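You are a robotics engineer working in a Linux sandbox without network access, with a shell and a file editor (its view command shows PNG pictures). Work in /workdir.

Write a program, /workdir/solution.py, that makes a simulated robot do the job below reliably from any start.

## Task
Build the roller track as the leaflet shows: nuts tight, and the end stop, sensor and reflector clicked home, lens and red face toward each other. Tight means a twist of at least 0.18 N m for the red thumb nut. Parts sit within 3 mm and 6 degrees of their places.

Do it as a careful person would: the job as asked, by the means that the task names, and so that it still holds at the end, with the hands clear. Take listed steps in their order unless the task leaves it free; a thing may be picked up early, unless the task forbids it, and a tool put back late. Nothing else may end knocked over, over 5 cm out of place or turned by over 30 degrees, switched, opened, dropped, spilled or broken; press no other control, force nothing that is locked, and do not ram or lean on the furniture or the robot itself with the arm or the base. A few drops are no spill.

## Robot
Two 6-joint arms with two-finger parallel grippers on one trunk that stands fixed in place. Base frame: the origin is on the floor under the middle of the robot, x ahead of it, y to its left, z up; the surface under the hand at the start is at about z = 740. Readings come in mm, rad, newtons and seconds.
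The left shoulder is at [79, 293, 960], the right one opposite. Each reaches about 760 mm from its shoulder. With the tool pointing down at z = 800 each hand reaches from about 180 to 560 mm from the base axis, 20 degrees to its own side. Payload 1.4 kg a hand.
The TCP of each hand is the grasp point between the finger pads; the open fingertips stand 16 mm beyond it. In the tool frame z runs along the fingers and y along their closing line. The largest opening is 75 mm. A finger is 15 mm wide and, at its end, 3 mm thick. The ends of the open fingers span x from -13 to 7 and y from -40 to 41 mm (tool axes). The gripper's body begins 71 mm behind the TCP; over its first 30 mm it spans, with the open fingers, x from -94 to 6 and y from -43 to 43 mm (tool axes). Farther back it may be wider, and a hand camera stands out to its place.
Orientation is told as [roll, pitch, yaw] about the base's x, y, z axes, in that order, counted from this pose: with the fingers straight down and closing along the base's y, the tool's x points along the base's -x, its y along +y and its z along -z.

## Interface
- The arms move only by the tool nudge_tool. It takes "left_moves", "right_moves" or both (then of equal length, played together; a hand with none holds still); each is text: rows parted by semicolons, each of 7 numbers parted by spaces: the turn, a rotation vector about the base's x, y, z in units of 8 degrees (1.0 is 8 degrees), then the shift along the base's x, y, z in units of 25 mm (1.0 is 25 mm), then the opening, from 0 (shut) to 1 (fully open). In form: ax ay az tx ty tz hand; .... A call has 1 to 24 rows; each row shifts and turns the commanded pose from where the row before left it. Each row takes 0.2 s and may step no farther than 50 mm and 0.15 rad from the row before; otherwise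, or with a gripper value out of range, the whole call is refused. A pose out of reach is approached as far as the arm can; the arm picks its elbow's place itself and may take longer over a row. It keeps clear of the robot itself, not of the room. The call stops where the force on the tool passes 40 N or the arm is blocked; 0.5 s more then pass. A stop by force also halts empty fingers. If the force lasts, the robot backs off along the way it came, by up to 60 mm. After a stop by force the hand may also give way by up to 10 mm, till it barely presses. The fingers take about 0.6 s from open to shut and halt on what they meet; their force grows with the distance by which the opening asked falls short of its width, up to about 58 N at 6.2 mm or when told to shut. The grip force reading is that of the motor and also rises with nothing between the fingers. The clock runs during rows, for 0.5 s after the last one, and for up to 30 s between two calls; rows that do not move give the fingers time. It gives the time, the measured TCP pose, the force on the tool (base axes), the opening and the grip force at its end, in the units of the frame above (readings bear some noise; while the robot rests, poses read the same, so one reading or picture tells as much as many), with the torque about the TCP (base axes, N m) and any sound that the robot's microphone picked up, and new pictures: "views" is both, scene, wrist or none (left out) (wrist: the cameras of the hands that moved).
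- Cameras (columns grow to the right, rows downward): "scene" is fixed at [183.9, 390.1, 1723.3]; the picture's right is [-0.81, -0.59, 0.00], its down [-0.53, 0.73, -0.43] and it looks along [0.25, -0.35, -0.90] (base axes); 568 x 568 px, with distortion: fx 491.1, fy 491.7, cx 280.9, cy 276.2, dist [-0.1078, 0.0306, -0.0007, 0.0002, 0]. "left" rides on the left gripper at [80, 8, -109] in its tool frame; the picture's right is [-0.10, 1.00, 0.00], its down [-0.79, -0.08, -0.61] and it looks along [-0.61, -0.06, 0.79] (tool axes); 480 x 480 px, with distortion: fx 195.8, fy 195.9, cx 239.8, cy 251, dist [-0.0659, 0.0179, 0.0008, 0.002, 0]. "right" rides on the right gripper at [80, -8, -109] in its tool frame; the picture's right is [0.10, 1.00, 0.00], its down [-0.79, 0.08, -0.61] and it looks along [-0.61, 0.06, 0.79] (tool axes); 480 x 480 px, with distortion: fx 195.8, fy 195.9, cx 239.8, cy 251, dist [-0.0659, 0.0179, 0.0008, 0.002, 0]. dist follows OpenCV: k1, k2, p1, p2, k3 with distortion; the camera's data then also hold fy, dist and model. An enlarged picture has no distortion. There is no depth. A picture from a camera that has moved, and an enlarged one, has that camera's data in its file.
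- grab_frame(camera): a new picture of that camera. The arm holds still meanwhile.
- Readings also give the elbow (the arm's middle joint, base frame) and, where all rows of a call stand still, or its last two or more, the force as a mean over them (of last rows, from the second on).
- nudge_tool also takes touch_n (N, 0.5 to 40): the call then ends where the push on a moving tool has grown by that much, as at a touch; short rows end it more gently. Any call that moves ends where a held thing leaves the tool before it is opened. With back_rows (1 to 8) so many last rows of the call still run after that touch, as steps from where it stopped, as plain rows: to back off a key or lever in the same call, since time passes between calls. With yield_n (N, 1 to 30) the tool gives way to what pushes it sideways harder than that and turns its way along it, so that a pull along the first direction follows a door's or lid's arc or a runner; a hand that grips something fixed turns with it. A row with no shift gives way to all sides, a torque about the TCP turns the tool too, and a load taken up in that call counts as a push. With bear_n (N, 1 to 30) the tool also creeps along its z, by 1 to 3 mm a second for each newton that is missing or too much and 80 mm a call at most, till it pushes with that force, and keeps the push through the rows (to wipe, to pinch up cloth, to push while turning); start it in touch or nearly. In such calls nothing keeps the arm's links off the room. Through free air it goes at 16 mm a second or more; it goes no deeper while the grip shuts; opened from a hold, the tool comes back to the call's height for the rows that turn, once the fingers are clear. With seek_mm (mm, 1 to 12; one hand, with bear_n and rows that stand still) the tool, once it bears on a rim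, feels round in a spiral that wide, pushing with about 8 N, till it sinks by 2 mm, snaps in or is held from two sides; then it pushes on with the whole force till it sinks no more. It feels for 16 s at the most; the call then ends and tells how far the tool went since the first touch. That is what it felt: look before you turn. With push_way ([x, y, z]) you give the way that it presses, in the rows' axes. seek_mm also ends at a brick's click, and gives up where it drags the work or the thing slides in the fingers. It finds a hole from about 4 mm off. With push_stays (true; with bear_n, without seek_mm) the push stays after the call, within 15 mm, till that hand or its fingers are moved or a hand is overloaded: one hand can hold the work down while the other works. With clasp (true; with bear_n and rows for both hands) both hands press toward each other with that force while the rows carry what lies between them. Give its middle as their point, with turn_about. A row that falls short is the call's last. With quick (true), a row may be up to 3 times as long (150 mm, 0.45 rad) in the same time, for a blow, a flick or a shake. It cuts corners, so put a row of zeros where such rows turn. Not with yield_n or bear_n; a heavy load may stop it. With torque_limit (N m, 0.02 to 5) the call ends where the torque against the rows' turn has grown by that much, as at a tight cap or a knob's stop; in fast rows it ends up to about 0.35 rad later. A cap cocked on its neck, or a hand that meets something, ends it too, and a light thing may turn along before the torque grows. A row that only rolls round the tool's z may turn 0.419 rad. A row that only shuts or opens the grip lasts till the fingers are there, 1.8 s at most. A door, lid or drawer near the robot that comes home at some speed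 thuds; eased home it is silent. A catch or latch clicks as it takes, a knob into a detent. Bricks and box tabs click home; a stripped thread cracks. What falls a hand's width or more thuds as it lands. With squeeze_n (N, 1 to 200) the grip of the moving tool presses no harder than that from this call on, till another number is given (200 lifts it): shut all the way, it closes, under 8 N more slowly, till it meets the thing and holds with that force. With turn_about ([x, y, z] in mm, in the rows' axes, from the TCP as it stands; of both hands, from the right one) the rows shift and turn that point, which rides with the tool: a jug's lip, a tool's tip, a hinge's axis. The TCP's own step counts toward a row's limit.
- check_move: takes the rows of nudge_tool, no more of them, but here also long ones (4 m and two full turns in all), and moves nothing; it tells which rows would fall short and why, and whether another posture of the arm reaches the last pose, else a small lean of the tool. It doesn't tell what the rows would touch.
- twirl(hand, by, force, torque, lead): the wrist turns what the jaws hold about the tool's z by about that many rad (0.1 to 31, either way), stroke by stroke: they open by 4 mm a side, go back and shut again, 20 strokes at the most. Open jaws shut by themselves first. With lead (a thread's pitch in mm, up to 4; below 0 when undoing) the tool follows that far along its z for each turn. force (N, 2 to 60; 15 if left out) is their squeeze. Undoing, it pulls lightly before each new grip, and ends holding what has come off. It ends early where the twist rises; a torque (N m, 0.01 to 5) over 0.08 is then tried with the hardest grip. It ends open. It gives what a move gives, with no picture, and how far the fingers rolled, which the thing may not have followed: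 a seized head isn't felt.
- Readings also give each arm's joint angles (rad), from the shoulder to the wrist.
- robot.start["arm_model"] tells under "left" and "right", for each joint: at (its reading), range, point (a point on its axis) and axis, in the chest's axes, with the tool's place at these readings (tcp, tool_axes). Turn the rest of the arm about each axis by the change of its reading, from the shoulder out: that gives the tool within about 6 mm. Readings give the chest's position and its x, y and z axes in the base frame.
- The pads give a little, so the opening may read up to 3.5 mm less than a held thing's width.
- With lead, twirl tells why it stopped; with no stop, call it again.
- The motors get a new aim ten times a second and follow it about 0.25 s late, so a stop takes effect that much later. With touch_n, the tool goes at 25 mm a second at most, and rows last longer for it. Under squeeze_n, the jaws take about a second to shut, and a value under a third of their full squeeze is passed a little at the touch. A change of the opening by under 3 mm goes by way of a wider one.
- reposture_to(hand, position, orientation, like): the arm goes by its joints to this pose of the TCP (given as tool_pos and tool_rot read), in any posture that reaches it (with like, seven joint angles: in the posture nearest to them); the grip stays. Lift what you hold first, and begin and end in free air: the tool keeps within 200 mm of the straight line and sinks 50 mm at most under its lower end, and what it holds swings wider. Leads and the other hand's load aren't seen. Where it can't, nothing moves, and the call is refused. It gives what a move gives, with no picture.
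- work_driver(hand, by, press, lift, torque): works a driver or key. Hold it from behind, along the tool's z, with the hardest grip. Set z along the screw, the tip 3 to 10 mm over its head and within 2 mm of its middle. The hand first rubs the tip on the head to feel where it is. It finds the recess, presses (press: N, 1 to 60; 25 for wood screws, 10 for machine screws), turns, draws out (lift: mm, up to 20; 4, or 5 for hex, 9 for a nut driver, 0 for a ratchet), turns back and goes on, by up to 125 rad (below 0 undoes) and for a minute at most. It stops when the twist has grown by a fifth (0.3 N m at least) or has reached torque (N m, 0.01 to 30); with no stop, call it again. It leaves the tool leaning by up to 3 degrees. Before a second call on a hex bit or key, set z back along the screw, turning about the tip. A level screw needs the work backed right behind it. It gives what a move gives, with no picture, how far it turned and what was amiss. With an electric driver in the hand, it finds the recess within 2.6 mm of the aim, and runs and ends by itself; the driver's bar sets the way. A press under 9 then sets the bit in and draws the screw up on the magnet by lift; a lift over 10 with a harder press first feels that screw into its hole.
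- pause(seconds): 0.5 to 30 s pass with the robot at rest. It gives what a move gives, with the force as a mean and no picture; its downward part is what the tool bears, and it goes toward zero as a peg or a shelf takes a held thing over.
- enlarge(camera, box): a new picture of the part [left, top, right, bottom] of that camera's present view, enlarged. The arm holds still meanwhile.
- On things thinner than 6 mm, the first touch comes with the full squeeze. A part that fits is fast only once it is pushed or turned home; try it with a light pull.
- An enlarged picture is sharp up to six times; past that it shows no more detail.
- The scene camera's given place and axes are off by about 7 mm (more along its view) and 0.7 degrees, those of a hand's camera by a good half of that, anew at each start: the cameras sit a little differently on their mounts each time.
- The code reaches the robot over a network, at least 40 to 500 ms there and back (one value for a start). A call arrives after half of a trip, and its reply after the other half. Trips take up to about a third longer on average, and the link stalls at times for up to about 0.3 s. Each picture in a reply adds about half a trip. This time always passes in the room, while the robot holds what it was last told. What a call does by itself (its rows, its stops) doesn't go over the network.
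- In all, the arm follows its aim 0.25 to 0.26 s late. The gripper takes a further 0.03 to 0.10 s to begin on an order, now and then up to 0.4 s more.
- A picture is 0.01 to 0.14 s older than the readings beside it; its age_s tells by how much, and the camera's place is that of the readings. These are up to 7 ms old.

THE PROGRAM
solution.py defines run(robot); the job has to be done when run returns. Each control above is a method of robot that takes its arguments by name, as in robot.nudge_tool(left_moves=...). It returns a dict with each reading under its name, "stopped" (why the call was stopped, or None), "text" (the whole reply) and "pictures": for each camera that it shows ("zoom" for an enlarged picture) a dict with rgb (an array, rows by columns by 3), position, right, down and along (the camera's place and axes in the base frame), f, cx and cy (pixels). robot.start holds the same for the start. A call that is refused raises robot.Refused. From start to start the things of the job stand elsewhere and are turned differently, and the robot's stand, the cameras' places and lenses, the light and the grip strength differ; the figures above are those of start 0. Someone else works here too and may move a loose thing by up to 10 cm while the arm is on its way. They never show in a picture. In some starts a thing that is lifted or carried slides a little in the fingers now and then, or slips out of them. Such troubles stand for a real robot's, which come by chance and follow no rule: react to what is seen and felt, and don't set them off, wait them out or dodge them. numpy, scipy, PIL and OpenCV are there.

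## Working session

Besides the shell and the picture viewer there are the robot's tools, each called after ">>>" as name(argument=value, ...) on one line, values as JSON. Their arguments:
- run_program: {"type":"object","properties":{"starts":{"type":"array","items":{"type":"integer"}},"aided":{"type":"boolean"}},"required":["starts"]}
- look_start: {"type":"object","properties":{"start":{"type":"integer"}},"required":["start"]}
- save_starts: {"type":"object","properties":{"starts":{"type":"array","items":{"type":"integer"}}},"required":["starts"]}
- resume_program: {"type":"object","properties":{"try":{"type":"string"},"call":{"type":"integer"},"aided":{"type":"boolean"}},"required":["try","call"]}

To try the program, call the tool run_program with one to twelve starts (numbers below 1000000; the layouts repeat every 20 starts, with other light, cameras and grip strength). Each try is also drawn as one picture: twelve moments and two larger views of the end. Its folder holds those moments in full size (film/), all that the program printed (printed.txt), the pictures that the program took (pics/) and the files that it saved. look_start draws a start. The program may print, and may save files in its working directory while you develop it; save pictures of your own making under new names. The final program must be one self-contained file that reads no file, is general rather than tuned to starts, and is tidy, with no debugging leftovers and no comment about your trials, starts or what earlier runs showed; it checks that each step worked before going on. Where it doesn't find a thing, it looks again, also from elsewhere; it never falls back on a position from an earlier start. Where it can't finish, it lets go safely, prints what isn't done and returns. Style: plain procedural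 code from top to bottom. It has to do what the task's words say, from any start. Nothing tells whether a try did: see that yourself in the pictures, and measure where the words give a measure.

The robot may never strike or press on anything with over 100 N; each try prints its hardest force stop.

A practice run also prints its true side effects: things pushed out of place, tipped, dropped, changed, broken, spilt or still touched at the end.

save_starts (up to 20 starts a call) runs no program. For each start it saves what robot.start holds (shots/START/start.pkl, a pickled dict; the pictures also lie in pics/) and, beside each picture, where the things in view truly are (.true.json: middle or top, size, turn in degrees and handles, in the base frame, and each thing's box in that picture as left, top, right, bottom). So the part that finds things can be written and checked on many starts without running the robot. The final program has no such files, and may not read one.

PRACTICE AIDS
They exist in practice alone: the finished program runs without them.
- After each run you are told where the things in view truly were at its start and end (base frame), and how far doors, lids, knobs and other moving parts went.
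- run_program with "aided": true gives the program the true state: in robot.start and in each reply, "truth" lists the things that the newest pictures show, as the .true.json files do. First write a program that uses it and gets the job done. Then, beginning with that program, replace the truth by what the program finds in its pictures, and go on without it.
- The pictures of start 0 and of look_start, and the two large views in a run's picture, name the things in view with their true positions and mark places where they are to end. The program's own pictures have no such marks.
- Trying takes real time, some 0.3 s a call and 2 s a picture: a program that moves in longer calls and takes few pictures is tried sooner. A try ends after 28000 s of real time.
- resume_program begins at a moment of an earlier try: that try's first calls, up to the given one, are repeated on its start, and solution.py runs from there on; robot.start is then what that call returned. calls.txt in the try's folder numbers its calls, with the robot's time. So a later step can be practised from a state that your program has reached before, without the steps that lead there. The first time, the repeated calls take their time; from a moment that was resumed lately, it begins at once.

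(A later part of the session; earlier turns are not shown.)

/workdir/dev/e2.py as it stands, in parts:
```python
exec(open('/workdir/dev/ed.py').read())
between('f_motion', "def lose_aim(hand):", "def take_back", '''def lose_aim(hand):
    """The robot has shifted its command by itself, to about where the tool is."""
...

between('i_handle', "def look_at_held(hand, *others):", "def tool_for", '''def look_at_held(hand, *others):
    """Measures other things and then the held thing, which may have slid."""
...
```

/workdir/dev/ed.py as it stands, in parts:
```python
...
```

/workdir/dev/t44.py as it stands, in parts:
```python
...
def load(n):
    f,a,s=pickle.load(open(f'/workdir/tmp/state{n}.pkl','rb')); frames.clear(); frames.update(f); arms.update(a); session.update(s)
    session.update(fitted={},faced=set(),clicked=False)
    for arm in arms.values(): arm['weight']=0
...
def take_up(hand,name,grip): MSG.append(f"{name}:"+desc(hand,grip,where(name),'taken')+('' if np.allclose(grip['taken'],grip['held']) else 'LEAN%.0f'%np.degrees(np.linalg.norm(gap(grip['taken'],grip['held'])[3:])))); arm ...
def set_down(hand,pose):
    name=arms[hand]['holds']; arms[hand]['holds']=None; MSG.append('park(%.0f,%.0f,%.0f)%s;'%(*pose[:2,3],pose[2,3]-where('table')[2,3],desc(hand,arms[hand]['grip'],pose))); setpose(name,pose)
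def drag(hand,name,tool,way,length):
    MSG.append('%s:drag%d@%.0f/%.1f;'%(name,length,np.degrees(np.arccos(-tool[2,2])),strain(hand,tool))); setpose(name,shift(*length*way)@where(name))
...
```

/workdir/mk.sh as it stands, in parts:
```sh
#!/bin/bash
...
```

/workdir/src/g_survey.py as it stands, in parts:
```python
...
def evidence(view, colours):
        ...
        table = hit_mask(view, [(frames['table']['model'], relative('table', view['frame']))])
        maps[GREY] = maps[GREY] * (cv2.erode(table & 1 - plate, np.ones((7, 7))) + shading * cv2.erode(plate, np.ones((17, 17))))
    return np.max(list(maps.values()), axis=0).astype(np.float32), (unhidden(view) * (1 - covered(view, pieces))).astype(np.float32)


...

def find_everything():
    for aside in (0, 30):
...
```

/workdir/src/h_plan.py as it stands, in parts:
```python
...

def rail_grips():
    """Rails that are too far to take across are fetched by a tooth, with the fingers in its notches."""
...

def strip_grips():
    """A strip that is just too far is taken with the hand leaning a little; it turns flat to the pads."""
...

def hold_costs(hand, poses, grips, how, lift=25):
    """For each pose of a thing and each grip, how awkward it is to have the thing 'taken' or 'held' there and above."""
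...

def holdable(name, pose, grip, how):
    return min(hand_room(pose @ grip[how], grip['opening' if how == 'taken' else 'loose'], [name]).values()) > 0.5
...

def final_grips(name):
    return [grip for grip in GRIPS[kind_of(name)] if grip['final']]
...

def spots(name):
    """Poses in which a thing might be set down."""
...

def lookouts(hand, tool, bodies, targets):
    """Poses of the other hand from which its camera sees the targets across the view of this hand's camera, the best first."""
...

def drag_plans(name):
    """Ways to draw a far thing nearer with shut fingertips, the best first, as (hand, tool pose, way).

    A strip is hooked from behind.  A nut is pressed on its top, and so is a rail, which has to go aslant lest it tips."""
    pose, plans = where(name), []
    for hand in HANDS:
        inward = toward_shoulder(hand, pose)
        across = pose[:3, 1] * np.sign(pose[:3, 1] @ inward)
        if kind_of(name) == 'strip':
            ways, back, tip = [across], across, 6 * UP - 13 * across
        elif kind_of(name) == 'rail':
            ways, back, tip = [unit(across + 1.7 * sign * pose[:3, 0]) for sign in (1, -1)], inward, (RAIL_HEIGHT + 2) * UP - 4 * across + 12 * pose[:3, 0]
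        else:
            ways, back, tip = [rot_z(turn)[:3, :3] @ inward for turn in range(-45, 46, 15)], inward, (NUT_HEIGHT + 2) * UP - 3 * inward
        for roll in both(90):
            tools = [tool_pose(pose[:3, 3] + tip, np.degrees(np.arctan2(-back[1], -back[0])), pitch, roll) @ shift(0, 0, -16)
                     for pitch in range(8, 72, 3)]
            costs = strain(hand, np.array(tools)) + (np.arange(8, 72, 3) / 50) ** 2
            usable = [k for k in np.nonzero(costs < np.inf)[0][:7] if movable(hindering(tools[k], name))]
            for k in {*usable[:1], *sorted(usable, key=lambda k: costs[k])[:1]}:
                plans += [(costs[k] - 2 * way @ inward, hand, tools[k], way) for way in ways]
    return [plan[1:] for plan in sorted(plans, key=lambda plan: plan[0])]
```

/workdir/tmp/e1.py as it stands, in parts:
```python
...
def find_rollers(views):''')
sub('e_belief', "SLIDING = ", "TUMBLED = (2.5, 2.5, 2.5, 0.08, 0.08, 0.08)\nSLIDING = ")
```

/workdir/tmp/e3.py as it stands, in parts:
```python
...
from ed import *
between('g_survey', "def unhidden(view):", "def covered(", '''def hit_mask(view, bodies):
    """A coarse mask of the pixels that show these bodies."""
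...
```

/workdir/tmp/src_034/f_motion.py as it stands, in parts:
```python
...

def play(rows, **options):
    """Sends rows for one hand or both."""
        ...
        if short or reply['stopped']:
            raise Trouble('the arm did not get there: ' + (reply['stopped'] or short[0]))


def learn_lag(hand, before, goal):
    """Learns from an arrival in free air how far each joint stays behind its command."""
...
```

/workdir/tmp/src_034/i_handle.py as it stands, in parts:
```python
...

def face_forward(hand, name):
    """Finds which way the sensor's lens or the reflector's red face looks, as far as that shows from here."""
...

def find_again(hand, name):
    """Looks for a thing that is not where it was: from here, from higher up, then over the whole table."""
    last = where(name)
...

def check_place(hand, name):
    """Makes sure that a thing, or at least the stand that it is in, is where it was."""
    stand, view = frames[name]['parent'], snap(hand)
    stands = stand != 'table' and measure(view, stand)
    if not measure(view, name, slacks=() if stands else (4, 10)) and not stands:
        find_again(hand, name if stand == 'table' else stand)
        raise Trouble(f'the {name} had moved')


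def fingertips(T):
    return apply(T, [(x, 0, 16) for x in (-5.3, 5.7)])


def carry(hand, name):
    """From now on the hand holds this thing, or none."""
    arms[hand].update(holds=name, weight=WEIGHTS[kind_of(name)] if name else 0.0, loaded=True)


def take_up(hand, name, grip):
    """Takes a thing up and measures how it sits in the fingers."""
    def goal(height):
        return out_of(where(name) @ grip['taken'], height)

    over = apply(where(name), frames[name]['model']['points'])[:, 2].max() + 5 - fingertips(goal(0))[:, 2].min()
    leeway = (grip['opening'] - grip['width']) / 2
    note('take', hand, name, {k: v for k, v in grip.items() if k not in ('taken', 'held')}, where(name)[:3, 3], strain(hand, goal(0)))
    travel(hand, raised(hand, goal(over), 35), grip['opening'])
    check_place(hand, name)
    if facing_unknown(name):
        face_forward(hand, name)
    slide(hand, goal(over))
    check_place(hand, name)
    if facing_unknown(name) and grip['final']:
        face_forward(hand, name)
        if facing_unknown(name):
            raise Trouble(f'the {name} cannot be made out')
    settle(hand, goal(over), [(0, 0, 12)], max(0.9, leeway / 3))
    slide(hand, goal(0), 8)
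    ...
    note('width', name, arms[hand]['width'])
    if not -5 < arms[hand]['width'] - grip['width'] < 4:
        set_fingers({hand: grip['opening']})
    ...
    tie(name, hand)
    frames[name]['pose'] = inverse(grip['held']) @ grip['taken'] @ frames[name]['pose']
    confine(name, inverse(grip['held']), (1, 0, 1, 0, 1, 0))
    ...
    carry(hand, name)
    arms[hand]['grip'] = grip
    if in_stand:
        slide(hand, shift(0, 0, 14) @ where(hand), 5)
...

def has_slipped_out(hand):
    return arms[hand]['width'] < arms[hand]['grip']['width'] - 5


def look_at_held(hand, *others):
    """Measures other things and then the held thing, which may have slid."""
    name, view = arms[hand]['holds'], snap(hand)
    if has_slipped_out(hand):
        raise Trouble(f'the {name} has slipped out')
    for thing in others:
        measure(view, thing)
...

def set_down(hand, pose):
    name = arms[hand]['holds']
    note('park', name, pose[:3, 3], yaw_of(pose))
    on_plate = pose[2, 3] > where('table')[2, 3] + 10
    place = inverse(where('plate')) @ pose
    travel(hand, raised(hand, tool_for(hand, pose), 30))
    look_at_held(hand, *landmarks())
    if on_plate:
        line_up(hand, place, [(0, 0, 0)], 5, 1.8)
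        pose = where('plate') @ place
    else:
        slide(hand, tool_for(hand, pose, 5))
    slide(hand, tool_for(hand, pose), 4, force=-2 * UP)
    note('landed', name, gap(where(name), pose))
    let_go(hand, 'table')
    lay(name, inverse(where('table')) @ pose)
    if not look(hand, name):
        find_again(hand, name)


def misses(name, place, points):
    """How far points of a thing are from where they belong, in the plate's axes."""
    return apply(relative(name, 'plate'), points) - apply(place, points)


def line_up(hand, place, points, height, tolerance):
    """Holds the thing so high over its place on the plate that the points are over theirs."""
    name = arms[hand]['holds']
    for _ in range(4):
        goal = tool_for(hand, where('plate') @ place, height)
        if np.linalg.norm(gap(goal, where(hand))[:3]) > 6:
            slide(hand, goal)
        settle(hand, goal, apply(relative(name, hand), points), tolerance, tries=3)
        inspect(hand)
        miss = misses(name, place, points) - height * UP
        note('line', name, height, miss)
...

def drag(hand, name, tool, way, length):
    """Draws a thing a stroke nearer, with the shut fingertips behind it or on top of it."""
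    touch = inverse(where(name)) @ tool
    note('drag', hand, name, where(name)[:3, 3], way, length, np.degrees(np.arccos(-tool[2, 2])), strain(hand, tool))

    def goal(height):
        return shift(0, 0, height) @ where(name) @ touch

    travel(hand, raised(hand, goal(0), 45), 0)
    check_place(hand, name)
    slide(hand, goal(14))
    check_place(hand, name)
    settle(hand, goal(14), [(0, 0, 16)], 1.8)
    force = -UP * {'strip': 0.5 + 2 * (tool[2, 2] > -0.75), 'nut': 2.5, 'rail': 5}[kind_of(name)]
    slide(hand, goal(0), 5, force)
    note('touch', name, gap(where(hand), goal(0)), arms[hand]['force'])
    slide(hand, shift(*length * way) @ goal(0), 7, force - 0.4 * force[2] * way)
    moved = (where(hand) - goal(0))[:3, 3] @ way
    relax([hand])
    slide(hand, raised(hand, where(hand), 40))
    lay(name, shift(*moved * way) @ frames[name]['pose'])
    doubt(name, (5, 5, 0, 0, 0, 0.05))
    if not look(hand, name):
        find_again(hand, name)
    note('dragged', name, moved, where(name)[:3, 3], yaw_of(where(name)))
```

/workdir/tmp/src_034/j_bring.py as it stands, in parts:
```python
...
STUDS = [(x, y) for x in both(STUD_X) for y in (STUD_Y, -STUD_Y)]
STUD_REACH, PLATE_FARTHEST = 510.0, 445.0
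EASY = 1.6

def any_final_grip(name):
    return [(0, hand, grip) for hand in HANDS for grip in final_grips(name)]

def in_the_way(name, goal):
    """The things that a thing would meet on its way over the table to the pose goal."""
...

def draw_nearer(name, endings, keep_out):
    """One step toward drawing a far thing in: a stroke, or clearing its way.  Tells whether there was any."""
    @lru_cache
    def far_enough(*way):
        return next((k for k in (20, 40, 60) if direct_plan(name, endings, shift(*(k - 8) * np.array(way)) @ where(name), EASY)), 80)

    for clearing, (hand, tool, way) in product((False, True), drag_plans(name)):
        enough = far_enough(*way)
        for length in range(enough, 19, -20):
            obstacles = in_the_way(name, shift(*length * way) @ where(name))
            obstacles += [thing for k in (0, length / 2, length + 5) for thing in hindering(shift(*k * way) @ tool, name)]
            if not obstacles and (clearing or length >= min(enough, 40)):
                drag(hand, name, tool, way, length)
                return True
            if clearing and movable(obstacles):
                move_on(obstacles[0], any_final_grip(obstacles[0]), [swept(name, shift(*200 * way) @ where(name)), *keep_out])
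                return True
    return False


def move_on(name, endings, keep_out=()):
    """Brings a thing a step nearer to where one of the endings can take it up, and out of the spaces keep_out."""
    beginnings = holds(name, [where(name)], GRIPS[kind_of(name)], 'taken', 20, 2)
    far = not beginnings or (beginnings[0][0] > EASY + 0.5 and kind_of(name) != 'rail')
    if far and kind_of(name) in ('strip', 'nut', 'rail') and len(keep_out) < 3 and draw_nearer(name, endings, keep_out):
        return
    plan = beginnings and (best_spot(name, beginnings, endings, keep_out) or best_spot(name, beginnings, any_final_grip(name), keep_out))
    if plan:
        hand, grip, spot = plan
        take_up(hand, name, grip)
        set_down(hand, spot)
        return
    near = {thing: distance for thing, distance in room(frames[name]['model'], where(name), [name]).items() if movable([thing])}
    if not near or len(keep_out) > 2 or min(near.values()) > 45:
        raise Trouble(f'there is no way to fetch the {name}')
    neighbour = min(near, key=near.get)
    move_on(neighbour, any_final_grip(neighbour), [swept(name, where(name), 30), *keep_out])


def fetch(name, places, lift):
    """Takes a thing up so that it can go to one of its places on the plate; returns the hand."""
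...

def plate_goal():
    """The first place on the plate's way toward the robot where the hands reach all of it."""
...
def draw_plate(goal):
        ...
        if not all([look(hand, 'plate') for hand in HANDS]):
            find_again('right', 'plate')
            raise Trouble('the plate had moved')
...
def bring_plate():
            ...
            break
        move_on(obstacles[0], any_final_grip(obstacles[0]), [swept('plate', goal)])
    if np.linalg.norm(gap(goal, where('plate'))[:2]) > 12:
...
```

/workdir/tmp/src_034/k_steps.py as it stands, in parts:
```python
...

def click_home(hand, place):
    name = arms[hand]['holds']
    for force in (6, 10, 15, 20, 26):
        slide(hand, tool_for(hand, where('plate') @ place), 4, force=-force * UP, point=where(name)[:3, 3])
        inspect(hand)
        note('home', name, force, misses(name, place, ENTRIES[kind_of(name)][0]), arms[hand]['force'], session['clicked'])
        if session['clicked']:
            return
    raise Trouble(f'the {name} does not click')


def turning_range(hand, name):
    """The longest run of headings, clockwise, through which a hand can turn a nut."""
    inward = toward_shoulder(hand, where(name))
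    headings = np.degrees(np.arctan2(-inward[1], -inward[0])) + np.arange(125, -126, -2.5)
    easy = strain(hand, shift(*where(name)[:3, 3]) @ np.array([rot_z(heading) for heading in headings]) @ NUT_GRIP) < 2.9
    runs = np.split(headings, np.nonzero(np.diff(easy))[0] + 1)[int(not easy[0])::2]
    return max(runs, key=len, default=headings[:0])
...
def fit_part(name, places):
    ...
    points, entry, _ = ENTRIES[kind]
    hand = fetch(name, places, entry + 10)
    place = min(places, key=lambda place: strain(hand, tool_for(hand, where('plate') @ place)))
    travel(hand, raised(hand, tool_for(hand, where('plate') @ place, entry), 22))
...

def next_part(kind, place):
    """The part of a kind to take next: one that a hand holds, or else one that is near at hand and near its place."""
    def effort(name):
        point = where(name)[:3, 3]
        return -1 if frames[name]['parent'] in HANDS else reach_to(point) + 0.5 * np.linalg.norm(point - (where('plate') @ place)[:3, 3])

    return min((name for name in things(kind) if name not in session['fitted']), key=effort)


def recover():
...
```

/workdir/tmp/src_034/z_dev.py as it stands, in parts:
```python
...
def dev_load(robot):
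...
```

```bash
cd /workdir && cat > tmp/e4.py <<'E'
import sys; sys.path.insert(0,'dev')
from ed import *
# ---- survey
sub('g_survey', """        maps[GREY] = maps[GREY] * (cv2.erode(table & 1 - plate, np.ones((7, 7))) + shading * cv2.erode(plate, np.ones((17, 17))))
""", """        bars = covered(view, [(bar, frames[bar]['model']['points'][::3]) for bar in things('rail') + things('strip')])
        maps[GREY] = maps[GREY] * (cv2.erode(table & 1 - plate, np.ones((7, 7))) + shading * cv2.erode(plate & 1 - bars, np.ones((15, 15))))
""")
sub('g_survey', "def find_everything():", '''def find_again(name, near=None):
    """Looks for a thing at its last place, round that or another place, and over the whole table.  Tells whether it has moved."""
    near, seek = where(name) if near is None else near, find if name in STANDS else find_tumbled
    views = overview(np.r_[near[:2, 3], TABLE + 15])
    if name in things() and sum(bool(measure(view, name, view['frame'], ())) for view in views) >= 2:
        return False
    session['faced'].discard(name)
    session['lost'].add(name)
    if not (seek(name, views, near) or seek(name, survey()) and seek(name, overview(where(name)[:3, 3]), where(name))):
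        raise Trouble(f'the {name} is lost')
    session['lost'].remove(name)
    note('FOUND', name, where(name)[:3, 3], where(name)[2, :3])
    return True


def find_everything():''')
sub('e_belief', "faced=set(), ", "faced=set(), lost=set(), ")
sub('e_belief', "session.update(robot=robot, cov=np.zeros((0, 0)), casts={}, lenses={}, views=0, fitted={}, faced=set(), lost=set(), clicked=False, turned={})",
 "session.update(robot=robot, cov=np.zeros((0, 0)), casts={}, lenses={}, views=0, fitted={}, turned={}, faced=set(), lost=set())")
# ---- motion
sub('f_motion', """            raise Trouble('the arm did not get there: ' + (reply['stopped'] or short[0]))
""", """            raise Trouble('the arm did not get there: ' + (reply['stopped'] or short[0]))
        if any(has_slipped_out(hand) for hand in HANDS):
            raise Trouble('a part has slipped out')
""")
sub('f_motion', "def play(rows, **options):", '''def has_slipped_out(hand):
    return arms[hand]['holds'] and arms[hand]['width'] < arms[hand]['grip']['width'] - 5.5


def play(rows, **options):''')
# ---- plan
between('h_plan', "def rail_grips():", "def strip_grips():", '''def tooth_grips(teeth, pitches, back=13, cost=1.0):
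    """With the fingers in the notches on both sides of a rail's tooth."""
    return [make_grip((x, 0, 32), turn, pitch, back, 25.8, cost=cost + abs(x) / 40, spare=1.3)
            for x in teeth for turn in both(90) for pitch in pitches]


def rail_grips():
    """Rails that are too far to take across are fetched by a tooth, the farthest by its near half."""
    teeth = NOTCHES[1:] - 16
    return bar_grips(22, 6, 30) + tooth_grips(teeth, (*range(0, 61, 5), 63, 66)) + tooth_grips(teeth, (64, 67, 70), 18, 3)


''')
between('h_plan', "def hold_costs(", "def holdable(", '''def side_grips(middle, back, width, spare):
    """Across a rail or strip that lies on its side; middle is the height of its middle when upright."""
    grips = [make_grip((x, 0, 1), turn, pitch, back, width, cost=abs(x) / 40, spare=spare)
             for x in (16, -16, 48, -48) for turn in (0, 180) for pitch in (0, 15, 30, 40)]
    return [{**grip, 'taken': T @ grip['taken'], 'held': T @ grip['held']}
            for grip in grips for T in (shift(0, 0, middle) @ rot_x(roll) for roll in both(90))]


def slant_grips(point, widths, pitches, backs):
    """From the side or from below, and only as deep as the table allows."""
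    return [{**make_grip(point, turn, pitch, back, width), 'cost': back / 4 - 2}
            for turn, width in widths.items() for pitch in pitches for back in backs]


# For things that have fallen over: further grips, and the ways to set them down halfway to upright.
SLANTS = [sign * pitch for sign in (1, -1) for pitch in (42, 50, 58, 66, 78, 90, 105)]
ODD_GRIPS = {'rail': tooth_grips(both(16), (-55, -50, -45, -40, -30, -15, 55, 60, 66), 14) + side_grips(17, 11, 34, 6),
             'strip': side_grips(6, 13, 12, 3), 'steel': [], 'orange': [],
             'nut': slant_grips((0, 0, 9), {90: 25.4, -90: 25.4}, range(-180, 180, 6), (11, 14.5)),
             'sensor': slant_grips((0, 0, 66), {0: 20, 180: 20, 90: 22.8, -90: 22.8}, SLANTS, (11,)),
             'reflector': slant_grips((0.5, 0, 68), {0: 22.8, 180: 22.8, 90: 10.7, -90: 10.7}, SLANTS, (11, 15.5)),
             'stop': slant_grips((0, 0, 46), {90: 50, -90: 50}, SLANTS, (11, 16.5)) + slant_grips((0, 0, 46), {0: 8, 180: 8}, SLANTS, (8,))}
ODD_GRIPS['rail'] += [{**grip, 'taken': T @ grip['taken'], 'held': T @ grip['held']}
                      for grip in bar_grips(22, 6, 30) for T in [shift(0, 0, RAIL_HEIGHT) @ rot_x(180)] if not grip['final']]
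HALFWAY = {kind: [rot_x(90), rot_x(-90)] + [rot_y(90), rot_y(-90)] * (kind in ('sensor', 'reflector')) for kind in ODD_GRIPS}
HALFWAY['strip'] = [rot_x(38), rot_x(-38)]
RAKE_GRIPS = [make_grip((-100 * way, 0, 8), 90 - 90 * way, pitch, 12, 16) for way in (1, -1) for pitch in range(10, 51, 5)]


def hold_costs(hand, poses, grips, how, lift=25):
    """For each pose of a thing and each grip, how awkward it is to have the thing 'taken' or 'held' there and above."""
    tools = np.array(poses)[:, None] @ np.array([grip[how] for grip in grips])
    costs = np.maximum(strain(hand, tools), strain(hand, shift(0, 0, lift) @ tools)) + [grip['cost'] / 2 for grip in grips]
    for k, grip in enumerate(grips):
        corners = np.vstack([solid['corners'] for solid in gripper_model(grip['opening' if how == 'taken' else 'loose'])['solids']])
        costs[(tools[:, k, 2, :3] @ corners.T).min(1) + tools[:, k, 2, 3] < where('table')[2, 3], k] = np.inf
    return costs


''')
between('h_plan', "def spots(name):", "def lookouts(", '''def lowest_of(name, pose):
    return apply(pose, MODELS[kind_of(name)]['points'])[:, 2].min()


def aloft(name, pose):
    """Whether a thing at this pose is up on the plate or on what is built there."""
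    return lowest_of(name, pose) > where('table')[2, 3] + 6


def spots(name, tilts):
    """Poses in which a thing might be set down: upright, or else with one of these tilts."""
    level, turns = where('table')[2, 3], range(0, 360, 15)
    rests = [shift(0, 0, level - lowest_of(name, tilt) + 2 * (0.1 < tilt[2, 2] < 0.9)) @ tilt for tilt in tilts or [np.eye(4)]]
    poses = [shift(x, y) @ T for T in [rot_z(turn) @ rest for turn in turns for rest in rests]
             for x in range(310, 620, 20) for y in range(-560, 561, 20 * len(rests))]
    if kind_of(name) == 'rail' and not tilts:
        poses += [where('plate') @ shift(-5, y, PLATE_TOP) @ rot_z(turn) for y in (0, 15, -15) for turn in (0, 180)]
    strips = [thing for thing in session['fitted'] if kind_of(thing) == 'strip']
    if kind_of(name) == 'nut' and len(strips) == 2 and not tilts:
        poses += [where(strip) @ shift(x, 0, STRIP_HEIGHT) @ rot_z(turn) for strip in strips for x in range(-80, 81, 20) for turn in turns]
    return np.array(poses)


def free_spot(name, pose, keep_out):
    """Whether a thing can lie at this pose, well clear of others and of the spaces keep_out."""
    model = frames[name]['model']
    if any(clearance(space, apply(pose, model['points'][::4])) < 30 for space in keep_out):
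        return False
    if aloft(name, pose):
        return min(room(model, shift(0, 0, 20) @ pose, [name]).values(), default=1e3) > 12
    return on_the_table(apply(pose, model['points'][::4]), 20).all() and min(room(model, pose, [name]).values(), default=1e3) > 22


def best_spot(name, beginnings, endings, keep_out=(), tilts=()):
    """The hand, grip and spot to set a thing down with one of the beginnings, so that one of the endings can take it up."""
    poses, firsts, seconds = spots(name, tilts), [], []
    for options, costs, how in ((beginnings, firsts, 'held'), (endings, seconds, 'taken')):
        costs += [cost + hold_costs(hand, poses, [grip], how)[:, 0] for cost, hand, grip in options]
    firsts, seconds = np.array(firsts), np.array(seconds)
    totals = firsts.min(0) + seconds.min(0) + np.linalg.norm(poses[:, :3, 3] - where(name)[:3, 3], axis=1) / 400
    tested = {}
    for k in np.argsort(totals)[:np.isfinite(totals).sum()]:
        key = (*poses[k, :3, 3], 0 if kind_of(name) == 'nut' else round(yaw_of(poses[k])) % 180, *poses[k, :2, 2].round(1))
        if key not in tested:
            tested[key] = free_spot(name, poses[k], keep_out)
        _, hand, grip = beginnings[firsts[:, k].argmin()]
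        if tested[key] and holdable(name, poses[k], grip, 'held') and holdable(name, poses[k], endings[seconds[:, k].argmin()][2], 'taken'):
            return hand, grip, poses[k]
    return None


def any_grip(grips):
    return [(0, hand, grip) for hand in HANDS for grip in grips]


def parking(name, beginnings, endings=(), keep_out=()):
    """A hand, grip and spot for a thing: where the endings can take it, or else upright anywhere, or else halfway to upright."""
    righting = [grip for grip in ODD_GRIPS[kind_of(name)] if grip['held'][2, 2] < -0.3 and abs(grip['pitch']) > 35]
    return (endings and best_spot(name, beginnings, endings, keep_out) or best_spot(name, beginnings, any_grip(final_grips(name)), keep_out)
            or has_fallen(name) and best_spot(name, beginnings, any_grip(righting) or beginnings, keep_out, HALFWAY[kind_of(name)]))


''')
sub('h_plan', "def final_grips(name):", '''def has_fallen(name):
    return where(name)[2, 2] < 0.9 and kind_of(name) not in ROLLERS


def final_grips(name):''')
between('h_plan', "def drag_plans(name):", None, '''def drag_plans(name):
    """Ways to draw a far strip or rail nearer with shut fingertips, the best first, as (hand, tool pose, way).

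    It is hooked from behind; an upright rail is pressed on its top, and has to go aslant lest it tips."""
    pose, plans = where(name), []
    points = apply(pose, frames[name]['model']['points'])
    middle = (points.min(0) + points.max(0)) / 2
    for hand in HANDS:
        inward, across = toward_shoulder(hand, pose), unit(np.cross(UP, pose[:3, 0]))
        across *= np.sign(across @ inward)
        ways, back, tip = [across], across, middle - (np.ptp(points @ across) / 2 + 5) * across
        if kind_of(name) == 'rail' and not has_fallen(name):
            ways, back, tip = [unit(across + 1.7 * sign * pose[:3, 0]) for sign in (1, -1)], inward, apply(pose, (12, 0, RAIL_HEIGHT + 2)) - 4 * across
        for roll in both(90):
            tools = [tool_pose(tip, np.degrees(np.arctan2(-back[1], -back[0])), pitch, roll) @ shift(0, 0, -16) for pitch in range(8, 72, 3)]
            costs = strain(hand, np.array(tools)) + (np.arange(8, 72, 3) / 50) ** 2
            usable = [k for k in np.nonzero(costs < np.inf)[0][:7] if movable(hindering(tools[k], name))]
            for k in {*usable[:1], *sorted(usable, key=lambda k: costs[k])[:1]}:
                plans += [(costs[k] - 2 * way @ inward, hand, tools[k], way) for way in ways]
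    return [plan[1:] for plan in sorted(plans, key=lambda plan: plan[0])]


def rake_plans(name, stick):
    """Ways to draw a far nut nearer with the end of a strip, the best first, as (cost, hand, grip, the strip's pose, way)."""
    plans = []
    for hand, heading, side, grip in product(HANDS, range(0, 360, 6), (1, -1), RAKE_GRIPS):
        far_end = -np.sign(grip['held'][0, 3])
        pose = shift(*where(name)[:3, 3]) @ rot_z(heading) @ shift(-108 * far_end, -27 * side, 3)
        way = side * pose[:3, 1]
        gain = way @ toward_shoulder(hand, where(name))
        if gain > 0.45 and reach_of(hand, (pose @ grip['held'])[:3, 3]) < 700:
            cost = hold_costs(hand, [pose, shift(*RAKE_STROKE * way) @ pose], [grip], 'held').max()
            plans += [(cost - 4 * gain, hand, grip, pose, way)] * bool(cost < np.inf)
    found = []
    for cost, hand, grip, pose, way in sorted(plans, key=lambda plan: plan[0]):
        gaps = [room(MODELS['strip'], shift(*k * RAKE_STROKE * way) @ pose, [name, stick]) for k in (0, 0.5, 1)]
        gaps += [hand_room(shift(*k * RAKE_STROKE * way) @ pose @ grip['held'], 16, [stick], 0) for k in (0, 1)]
        met = [(k, thing) for k, near in enumerate(gaps) for thing, distance in near.items() if distance < 5 and thing != 'table']
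        if all(k in (1, 2) and kind_of(thing) == 'nut' for k, thing in met):
            found.append((cost, hand, grip, pose, way))
        if len(found) == 12:
            break
    return found


''')
sub('h_plan', "RAKE_GRIPS = ", "RAKE_STROKE = 80\nRAKE_GRIPS = ")
# ---- handle
between('i_handle', "def face_forward(", "def fingertips(", '''def check_place(hand, name):
    """Makes sure that a thing, or at least the stand that it is in, is where it was."""
    stand, view, here = frames[name]['parent'], snap(hand), where(hand)
    stands = stand != 'table' and measure(view, stand)
    if not measure(view, name, slacks=() if stands else (4, 10)) and not stands:
        if find_again(name if stand == 'table' else stand):
            raise Trouble(f'the {name} had moved')
        travel(hand, here)


def make_out(name):
    """Finds which way the sensor's lens or the reflector's red face looks, if that is not known yet."""
    if name not in ('sensor', 'reflector') or name in session['faced'] or has_fallen(name):
        return
    hand, poses = viewpoints(apply(where(name), (0, 0, 66)), 3)
    turns, scores, loosely = np.arange(0, 360, 30), np.zeros(12), (2, 2, 1, 0.01, 0.01, 0.15)
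    for pose in poses:
        travel(hand, pose)
        check_place(hand, name)
        view, start, parent = zoom(hand, name), frames[name]['pose'], frames[name]['parent']
        for k, turn in enumerate(turns):
            put(name, parent, start @ rot_z(turn), loosely)
            fit = try_fit(view, name)
            scores[k] += likeness(view, frames[name]['model'], fit['pose'], YELLOW if name == 'sensor' else RED) + 0.2 * fit['share']
        note('facing', name, scores)
        put(name, parent, start @ rot_z(turns[scores.argmax()]), loosely)
        measure(view, name)
        scores = np.roll(scores, -scores.argmax())
        if scores[0] > 0.12 + max(0.5, *scores[3:10]):
            break
    session['faced'].add(name)


''')
sub('i_handle', """    if facing_unknown(name):
        face_forward(hand, name)
    slide(hand, goal(over))
    check_place(hand, name)
    if facing_unknown(name) and grip['final']:
        face_forward(hand, name)
        if facing_unknown(name):
            raise Trouble(f'the {name} cannot be made out')
""", """    slide(hand, goal(over))
    check_place(hand, name)
""")
between('i_handle', "    if not -5 < arms[hand]['width']", "    frames[name]['pose'] = inverse(grip['held'])", """    if abs(arms[hand]['width'] - grip['width'] + 0.7) > (2.4 if grip['final'] else 4.2):
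        set_fingers({hand: grip['opening']})
        slide(hand, raised(hand, goal(over), 20))
        frames[name]['model'] = None
        find_again(name)
        raise Trouble(f'the fingers missed the {name}')
    in_stand = frames[name]['parent'] != 'table'
    arms[hand].update(grip=grip, origin=(frames[name]['parent'], frames[name]['pose']))
    tie(name, hand)
""")
sub('i_handle', "    arms[hand]['grip'] = grip\n", "")
between('i_handle', "def has_slipped_out(", "def look_at_held(", "")
sub('i_handle', """    if has_slipped_out(hand):
        raise Trouble(f'the {name} has slipped out')
""", "")
between('i_handle', "def set_down(", "def misses(", '''def set_down(hand, pose):
    name = arms[hand]['holds']
    note('park', name, pose[:3, 3], yaw_of(pose), pose[2, :3])
    place = inverse(where('plate')) @ pose
    travel(hand, raised(hand, tool_for(hand, pose), 30))
    look_at_held(hand, *landmarks())
    if aloft(name, pose):
        line_up(hand, place, [(0, 0, 0)], 5, 1.8)
        pose = where('plate') @ place
    else:
        slide(hand, tool_for(hand, pose, 5))
    for depth in (0, 6, 12):
        slide(hand, tool_for(hand, pose, -depth), 4, force=-2 * UP)
        note('landed', name, gap(where(name), pose))
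        if where(name)[2, 3] > pose[2, 3] - depth - 4:
            break
    let_go(hand, 'table')
    lay(name, inverse(where('table')) @ pose)
    if has_fallen(name):
        frames[name]['model'] = None
    if has_fallen(name) or not look(hand, name):
        find_again(name)


def park(hand):
    """Sets down what a hand holds, wherever there is room."""
    name = arms[hand]['holds']
    held = inverse(relative(name, hand))
    plan = parking(name, [(0, hand, {**arms[hand]['grip'], 'held': shift(0, 0, 1) @ held, 'taken': held})])
    if not plan:
        raise Trouble(f'there is no room for the {name}')
    set_down(hand, plan[2])


''')
between('i_handle', "def drag(", None, '''def drag(hand, name, tool, way, length):
    """Draws a thing a stroke nearer, with the shut fingertips or a held strip behind it, or the fingertips on top of it."""
    touch, stick = inverse(where(name)) @ tool, arms[hand]['holds']
    note('drag', hand, name, where(name)[:3, 3], way, length, np.degrees(np.arccos(-tool[2, 2])), strain(hand, tool))

    def goal(height):
        return shift(0, 0, height) @ where(name) @ touch

    travel(hand, raised(hand, goal(0), 45), 0)
    check_place(hand, name)
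    slide(hand, goal(16))
    check_place(hand, name)
    settle(hand, goal(16), [(0, 0, 16)] + ([apply(inverse(tool), where(name)[:3, 3])] if stick else []), 1.8)
    force = -UP * (0.2 if stick else 5 if fingertips(tool)[:, 2].min() > TABLE + 25 else 0.5 + 2 * (tool[2, 2] > -0.75))
    slide(hand, goal(0), 5, force)
    note('touch', name, gap(where(hand), goal(0)), arms[hand]['force'])
    slide(hand, shift(*length * way) @ goal(0), 7, force - 0.4 * force[2] * way)
    moved = (where(hand) - goal(0))[:3, 3] @ way - 5
    relax([hand])
    slide(hand, raised(hand, where(hand), 40))
    lay(name, shift(*moved * way) @ frames[name]['pose'])
    doubt(name, (5, 5, 0, 0, 0, 0.05))
    if not look(hand, name):
        find_again(name)
    note('dragged', name, moved, where(name)[:3, 3], yaw_of(where(name)))


''')
# ---- bring
between('j_bring', "def any_final_grip(", "def in_the_way(", "")
between('j_bring', "def draw_nearer(", "def plate_goal(", '''def draw_nearer(name, endings, keep_out):
    """One step toward drawing a far strip or rail in: a stroke, or clearing its way.  Tells whether there was any."""
    @lru_cache
    def far_enough(*way):
        return next((k for k in (20, 40, 60) if direct_plan(name, endings, shift(*(k - 8) * np.array(way)) @ where(name), EASY)), 80)

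    for clearing, (hand, tool, way) in product((False, True), drag_plans(name)):
        enough = far_enough(*way)
        for length in [k for k in range(enough, 19, -20) if strain(hand, shift(*k * way) @ tool) < np.inf]:
            obstacles = in_the_way(name, shift(*length * way) @ where(name))
            obstacles += [thing for k in (0, length / 2, length + 5) for thing in hindering(shift(*k * way) @ tool, name)]
            if not obstacles and (clearing or length >= min(enough, 40)):
                drag(hand, name, tool, way, length)
                return True
            if clearing and movable(obstacles):
                move_on(obstacles[0], (), [swept(name, shift(*200 * way) @ where(name)), *keep_out])
                return True
    return False


def move_on(name, endings, keep_out=()):
    """Brings a thing a step nearer to where one of the endings can take it up, and out of the spaces keep_out."""
    make_out(name)
    kind, fallen = kind_of(name), has_fallen(name)
    beginnings = holds(name, [where(name)], GRIPS[kind] + ODD_GRIPS[kind] * fallen, 'taken', 20, 2 + 2 * fallen)
    far = not beginnings or (beginnings[0][0] > EASY + 0.5 and kind == 'strip' and not fallen)
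    if far and kind in ('strip', 'rail') and len(keep_out) < 3 and draw_nearer(name, endings or any_grip(final_grips(name)), keep_out):
        return
    plan = beginnings and parking(name, beginnings, endings, keep_out)
    if plan:
        hand, grip, spot = plan
        take_up(hand, name, grip)
        set_down(hand, spot)
        return
    near = {thing: distance for thing, distance in room(frames[name]['model'], where(name), [name]).items() if movable([thing])}
    if not near or len(keep_out) > 2 or min(near.values()) > 45:
        raise Trouble(f'there is no way to fetch the {name}')
    move_on(min(near, key=near.get), (), [swept(name, where(name), 30), *keep_out])


def fetch(name, endings):
    """Takes a thing up with one of the endings; returns the hand."""
    for hand in HANDS:
        if arms[hand]['holds'] == name:
            if any(ending[1] == hand and np.allclose(ending[2]['held'], arms[hand]['grip']['held']) for ending in endings):
                return hand
            park(hand)
    for _ in range(12):
        make_out(name)
        plan = direct_plan(name, endings, where(name), EASY)
        if not plan and kind_of(name) == 'strip' and not has_fallen(name) and draw_nearer(name, endings, ()):
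            continue
        plan = plan or direct_plan(name, endings, where(name))
        if plan:
            take_up(plan[0], name, plan[1])
            return plan[0]
        move_on(name, endings)
    raise Trouble(f'the {name} does not come within reach')


def rake(name):
    """Draws a nut that no hand reaches nearer with a loose strip."""
    stick = min(things('strip'), key=lambda strip: reach_to(where(strip)[:3, 3]))
    plans = rake_plans(name, stick)
    if not plans:
        spare = max(things('strip'), key=lambda strip: strip != stick)
        move_on(spare, (), [swept(name, where(name), 200)])
        return
    hand = fetch(stick, [plan[:3] for plan in plans])
    for _, _, grip, pose, way in rake_plans(name, stick):
        if strain(hand, tool_for(hand, pose)) < np.inf and np.allclose(grip['held'][0, 3], arms[hand]['grip']['held'][0, 3], atol=30):
            drag(hand, name, tool_for(hand, pose), way, RAKE_STROKE)
            break
    park(hand)


def gather_nuts():
    """Brings all nuts within reach, while the strips are still loose."""
    for _ in range(8):
        farthest = max(things('nut'), key=lambda nut: reach_to(where(nut)[:3, 3]))
        if reach_to(where(farthest)[:3, 3]) < NUT_REACH:
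            return
        rake(farthest)


''')
sub('j_bring', "STUD_REACH, PLATE_FARTHEST = 510.0, 445.0", "STUD_REACH, NUT_REACH, PLATE_FARTHEST = 510.0, 695.0, 445.0")
sub('j_bring', "find_again('right', 'plate')", "find_again('plate')")
sub('j_bring', "move_on(obstacles[0], any_final_grip(obstacles[0]), [swept('plate', goal)])", "move_on(obstacles[0], (), [swept('plate', goal)])")
# ---- steps
between('k_steps', "def click_home(", "def turning_range(", '''def click_home(hand, place):
    """Presses the held thing in until it clicks, or until it is down and holds against a light pull."""
    name = arms[hand]['holds']
    for force in (6, 10, 15, 20, 26):
        slide(hand, tool_for(hand, where('plate') @ place), 4, force=-force * UP, point=where(name)[:3, 3])
        inspect(hand)
        note('home', name, force, misses(name, place, ENTRIES[kind_of(name)][0]), arms[hand]['force'], session['clicked'])
        if not session['clicked'] and force >= 15 and height_of(name, place) < 2:
            slide(hand, where(hand), 4, force=3 * UP, point=where(name)[:3, 3])
            inspect(hand)
            session['clicked'] = height_of(name, place) < 2
        if session['clicked']:
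            return
    raise Trouble(f'the {name} does not click')


''')
sub('k_steps', "find_again(hand, name)\n    if seen is not None", "find_again(name)\n    if seen is not None")
sub('k_steps', "    hand = fetch(name, places, entry + 10)\n", """    endings = holds(name, [where('plate') @ place for place in places], final_grips(name), 'held', entry + 10, 30)
    if not endings:
        raise Trouble(f'the place of the {name} is out of reach')
    hand = fetch(name, endings)
""")
between('k_steps', "def recover():", None, '''def recover(keep=None):
    """After a trouble: brings the hands into free air, finds what is lost, and sets down what they hold, but for the thing keep."""
    for hand in HANDS:
        name = arms[hand]['holds']
        if has_slipped_out(hand):
            carry(hand, None)
            session['lost'][name] = where(name)
            put(name, *arms[hand]['origin'], LYING if arms[hand]['origin'][0] == 'table' else TUMBLED)
    for hand in HANDS:
        if where(hand)[2, 3] < TABLE + TRAVEL_HEIGHT:
            relax([hand])
            if not arms[hand]['holds'] and arms[hand]['opening'] < arms[hand]['width'] - 3:
                set_fingers({hand: arms[hand]['width'] + 12})
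            slide(hand, raised(hand, where(hand), 30), 8)
    for name in list(session['lost']):
        find_again(name)
    for hand in HANDS:
        if arms[hand]['holds']:
            doubt(arms[hand]['holds'], 2 * SLIDING)
        if arms[hand]['holds'] not in (None, keep):
            park(hand)


def persist(step, *arguments):
    """Does a step, and does it again after a trouble; after several, with a fresh grip on its part."""
    for attempt in range(8):
        try:
            if attempt:
                recover(arguments[0] if arguments and attempt % 3 else None)
            return step(*arguments)
        except Trouble as trouble:
            note('TROUBLE', trouble)
            if attempt == 7:
                raise


def do_step(kind, places):
    if kind == 'strip' and not any(kind_of(name) == 'strip' for name in session['fitted']):
        persist(gather_nuts)
    name = next_part(kind, places[0])
    place = persist(fit_part, name, places)
    if kind == 'nut':
        session['turned'][name] = 0
        checkpoint(name + ' on')
        persist(tighten, name, place)
    session['fitted'][name] = place
    put(name, 'plate', place, SEATED)
    checkpoint(name + ' fitted')


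def clear_hands():
    """Sets down whatever the hands still hold, and takes them out of the way."""
    session['lost'].clear()
    recover()
    for hand in HANDS:
        stand_aside(hand)


''')
between('g_survey', "def find_again(", "def find_everything():", '''def find_again(name):
    """Looks for a thing at its last place, round there or where it fell, and over the whole table.  Tells whether it has moved."""
    near, seek = session['lost'].setdefault(name, where(name)), find if name in STANDS else find_tumbled
    views = overview(np.r_[near[:2, 3], TABLE + 15])
    moved = name not in things() or sum(bool(measure(view, name, view['frame'], ())) for view in views) < 2
    if moved:
        session['faced'].discard(name)
        if not (seek(name, views, near) or seek(name, survey()) and seek(name, overview(where(name)[:3, 3]), where(name))):
            raise Trouble(f'the {name} is lost')
    del session['lost'][name]
    note('FOUND', name, moved, where(name)[:3, 3], where(name)[2, :3])
    return moved


''')
sub('e_belief', "lost=set())", "lost={})")
between('k_steps', "def next_part(", "def recover(", '''def next_part(kind, place):
    """The loose part of a kind that is nearest at hand and to its place."""
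    def effort(name):
        point = where(name)[:3, 3]
        return reach_to(point) + 0.5 * np.linalg.norm(point - (where('plate') @ place)[:3, 3])

    return min((name for name in things(kind) if name not in session['fitted']), key=effort)


''')
sub('z_dev', "session.update({'turned': {}, 'lenses': {}, **s})", "session.update({'turned': {}, 'lenses': {}, 'lost': {}, **s})")
E
python tmp/e4.py && cat > dev/build.py <<'E'
def build(skip=()):
    failed=[]
    for k,(kind, places) in enumerate(leaflet()):
        if kind in skip or any(np.allclose(p[:3,3],places[0][:3,3],atol=1) for p in session['fitted'].values()): continue
        t=DEV['time']
        try:
            do_step(kind, places); say('STEP', kind, 'took %.0f' % (DEV['time']-t))
        except Trouble as e:
            say('GIVEUP', kind, e); failed.append(kind); break
    persist(clear_hands)
    say('END failed', failed); print('failed', failed, 'sim %.0f cpu %.0f' % (DEV['time'], time.process_time()))
E
(cat dev/build.py; cat <<'E'
def main(robot):
    begin(robot); persist(find_everything)
    checkpoint('surveyed')
    persist(bring_plate)
    checkpoint('plate')
    build()
def run(robot): dev_run(robot, main)
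E
) > dev/s4.py; ./mk.sh s4; cat dev/t44.py; cat dev/t23.py
```

```text
undefined: []
unused: ['run', 'sigmas_of']
# offline dry run of the whole plan on the surveyed layouts
exec(open('/workdir/dev/rp.py').read())
def load(n):
    f,a,s=pickle.load(open(f'/workdir/tmp/state{n}.pkl','rb')); frames.clear(); frames.update(f); arms.update(a); session.update(s)
    session.update(fitted={},faced=set(),clicked=False)
    for arm in arms.values(): arm['weight']=0
    for k in things(): frames[k]['model']=MODELS[kind_of(k)]
def setpose(name,T): frames[name].update(parent='table',pose=inverse(where('table'))@T)
MSG=[]
def desc(hand,grip,T,how='held'):
    G=T@grip[how]; return f"{hand[0]}{grip['pitch']}{'t' if grip['width']==25.8 else ''}/{strain(hand,G):.1f}"
def take_up(hand,name,grip): MSG.append(f"{name}:"+desc(hand,grip,where(name),'taken')+('' if np.allclose(grip['taken'],grip['held']) else 'LEAN%.0f'%np.degrees(np.linalg.norm(gap(grip['taken'],grip['held'])[3:])))); arms[hand].update(holds=name,grip=grip)
def set_down(hand,pose):
    name=arms[hand]['holds']; arms[hand]['holds']=None; MSG.append('park(%.0f,%.0f,%.0f)%s;'%(*pose[:2,3],pose[2,3]-where('table')[2,3],desc(hand,arms[hand]['grip'],pose))); setpose(name,pose)
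def drag(hand,name,tool,way,length):
    MSG.append('%s:drag%d@%.0f/%.1f;'%(name,length,np.degrees(np.arccos(-tool[2,2])),strain(hand,tool))); setpose(name,shift(*length*way)@where(name))
def draw_plate(goal): setpose('plate',goal)
if __name__=='__main__':
  for n in map(int,sys.argv[1:]):
    load(n); t=time.time(); MSG.clear()
    try: bring_plate()
    except Trouble as e: MSG.append('!!!'+str(e)); setpose('plate',plate_goal())
    print('L',n,'plate',where('plate')[:2,3].round(),*[m for m in MSG if '!' in m or 'drag' in m],len(MSG)); worst=0
    for kind,places in leaflet():
        MSG.clear(); name=next_part(kind,places[0])
        try:
            hand=fetch(name,places,ENTRIES[kind][1]+10); grip=arms[hand]['grip']; arms[hand]['holds']=None
            place=min(places,key=lambda p:strain(hand,where('plate')@p@grip['held'])); MSG.append('-> '+desc(hand,grip,where('plate')@place))
            if not holdable(name,where('plate')@place,grip,'held'): MSG.append('!!!COLLIDES')
        except Trouble as e: MSG.append('!!!'+str(e)); place=places[0]
        frames[name].update(parent='plate',pose=place); session['fitted'][name]=place
        if kind=='nut' and max(len(turning_range(h,name)) for h in HANDS)<80: MSG.append('!range%d'%(2.5*max(len(turning_range(h,name)) for h in HANDS)))
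        m=' '.join(MSG)
        if len(MSG)>5 or '!' in m or re.search(r'/(2.[3-9]|3\.)',m) or len(sys.argv)==2: print('    ',m)
    print('     %.0f s'%(time.time()-t),flush=True)
exec(open('/workdir/dev/rp.py').read())
NAMES={'rail':'notched rail','strip':'guide strip','nut':'red thumb nut','steel':'steel roller','orange':'orange roller','stop':'end stop'}
def follow(*a,**k): take_readings(session['robot'].nudge_tool())
for n in map(int,sys.argv[1:]):
    t=time.time(); begin(Replay(recdir(n))); find_everything(); A=[];B=[];N=[]
    for name in things():
        k=kind_of(name)
        if k in NAMES:
            c=np.array([x['centre'][:2] for x in truth(n) if x['name']==NAMES[k]]); p=where(name)[:2,3]
            j=np.linalg.norm(c-p,axis=1).argmin(); A.append(p);B.append(c[j]);N.append(name)
    A=np.array(A);B=np.array(B); a=A-A.mean(0);b=B-B.mean(0)
    ang=np.arctan2((a[:,0]*b[:,1]-a[:,1]*b[:,0]).sum(),(a*b).sum()); R=rot_z(np.degrees(ang))[:2,:2]
    res=np.linalg.norm(a@R.T-b,axis=1)
    c=frames['table']['model']['solids'][0]['corners'][1::2,:2]
    print(n,'res %.1f max %.1f'%(res.mean(),res.max()),N[res.argmax()],'tz %.1f'%where('table')[2,3],'holder %.0f'%yaw_of(where('holder')),'sensor z %.1f'%frames['sensor']['pose'][2,3],'table',np.round(c[np.argsort(c[:,0])[:2]]).ravel(),'%.0fs'%(time.time()-t),1000*arms['left']['backlash'],1000*arms['right']['backlash'])
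    pickle.dump((frames,arms,{k:v for k,v in session.items() if k!='robot'}),open(f'/workdir/tmp/state{n}.pkl','wb'))
```

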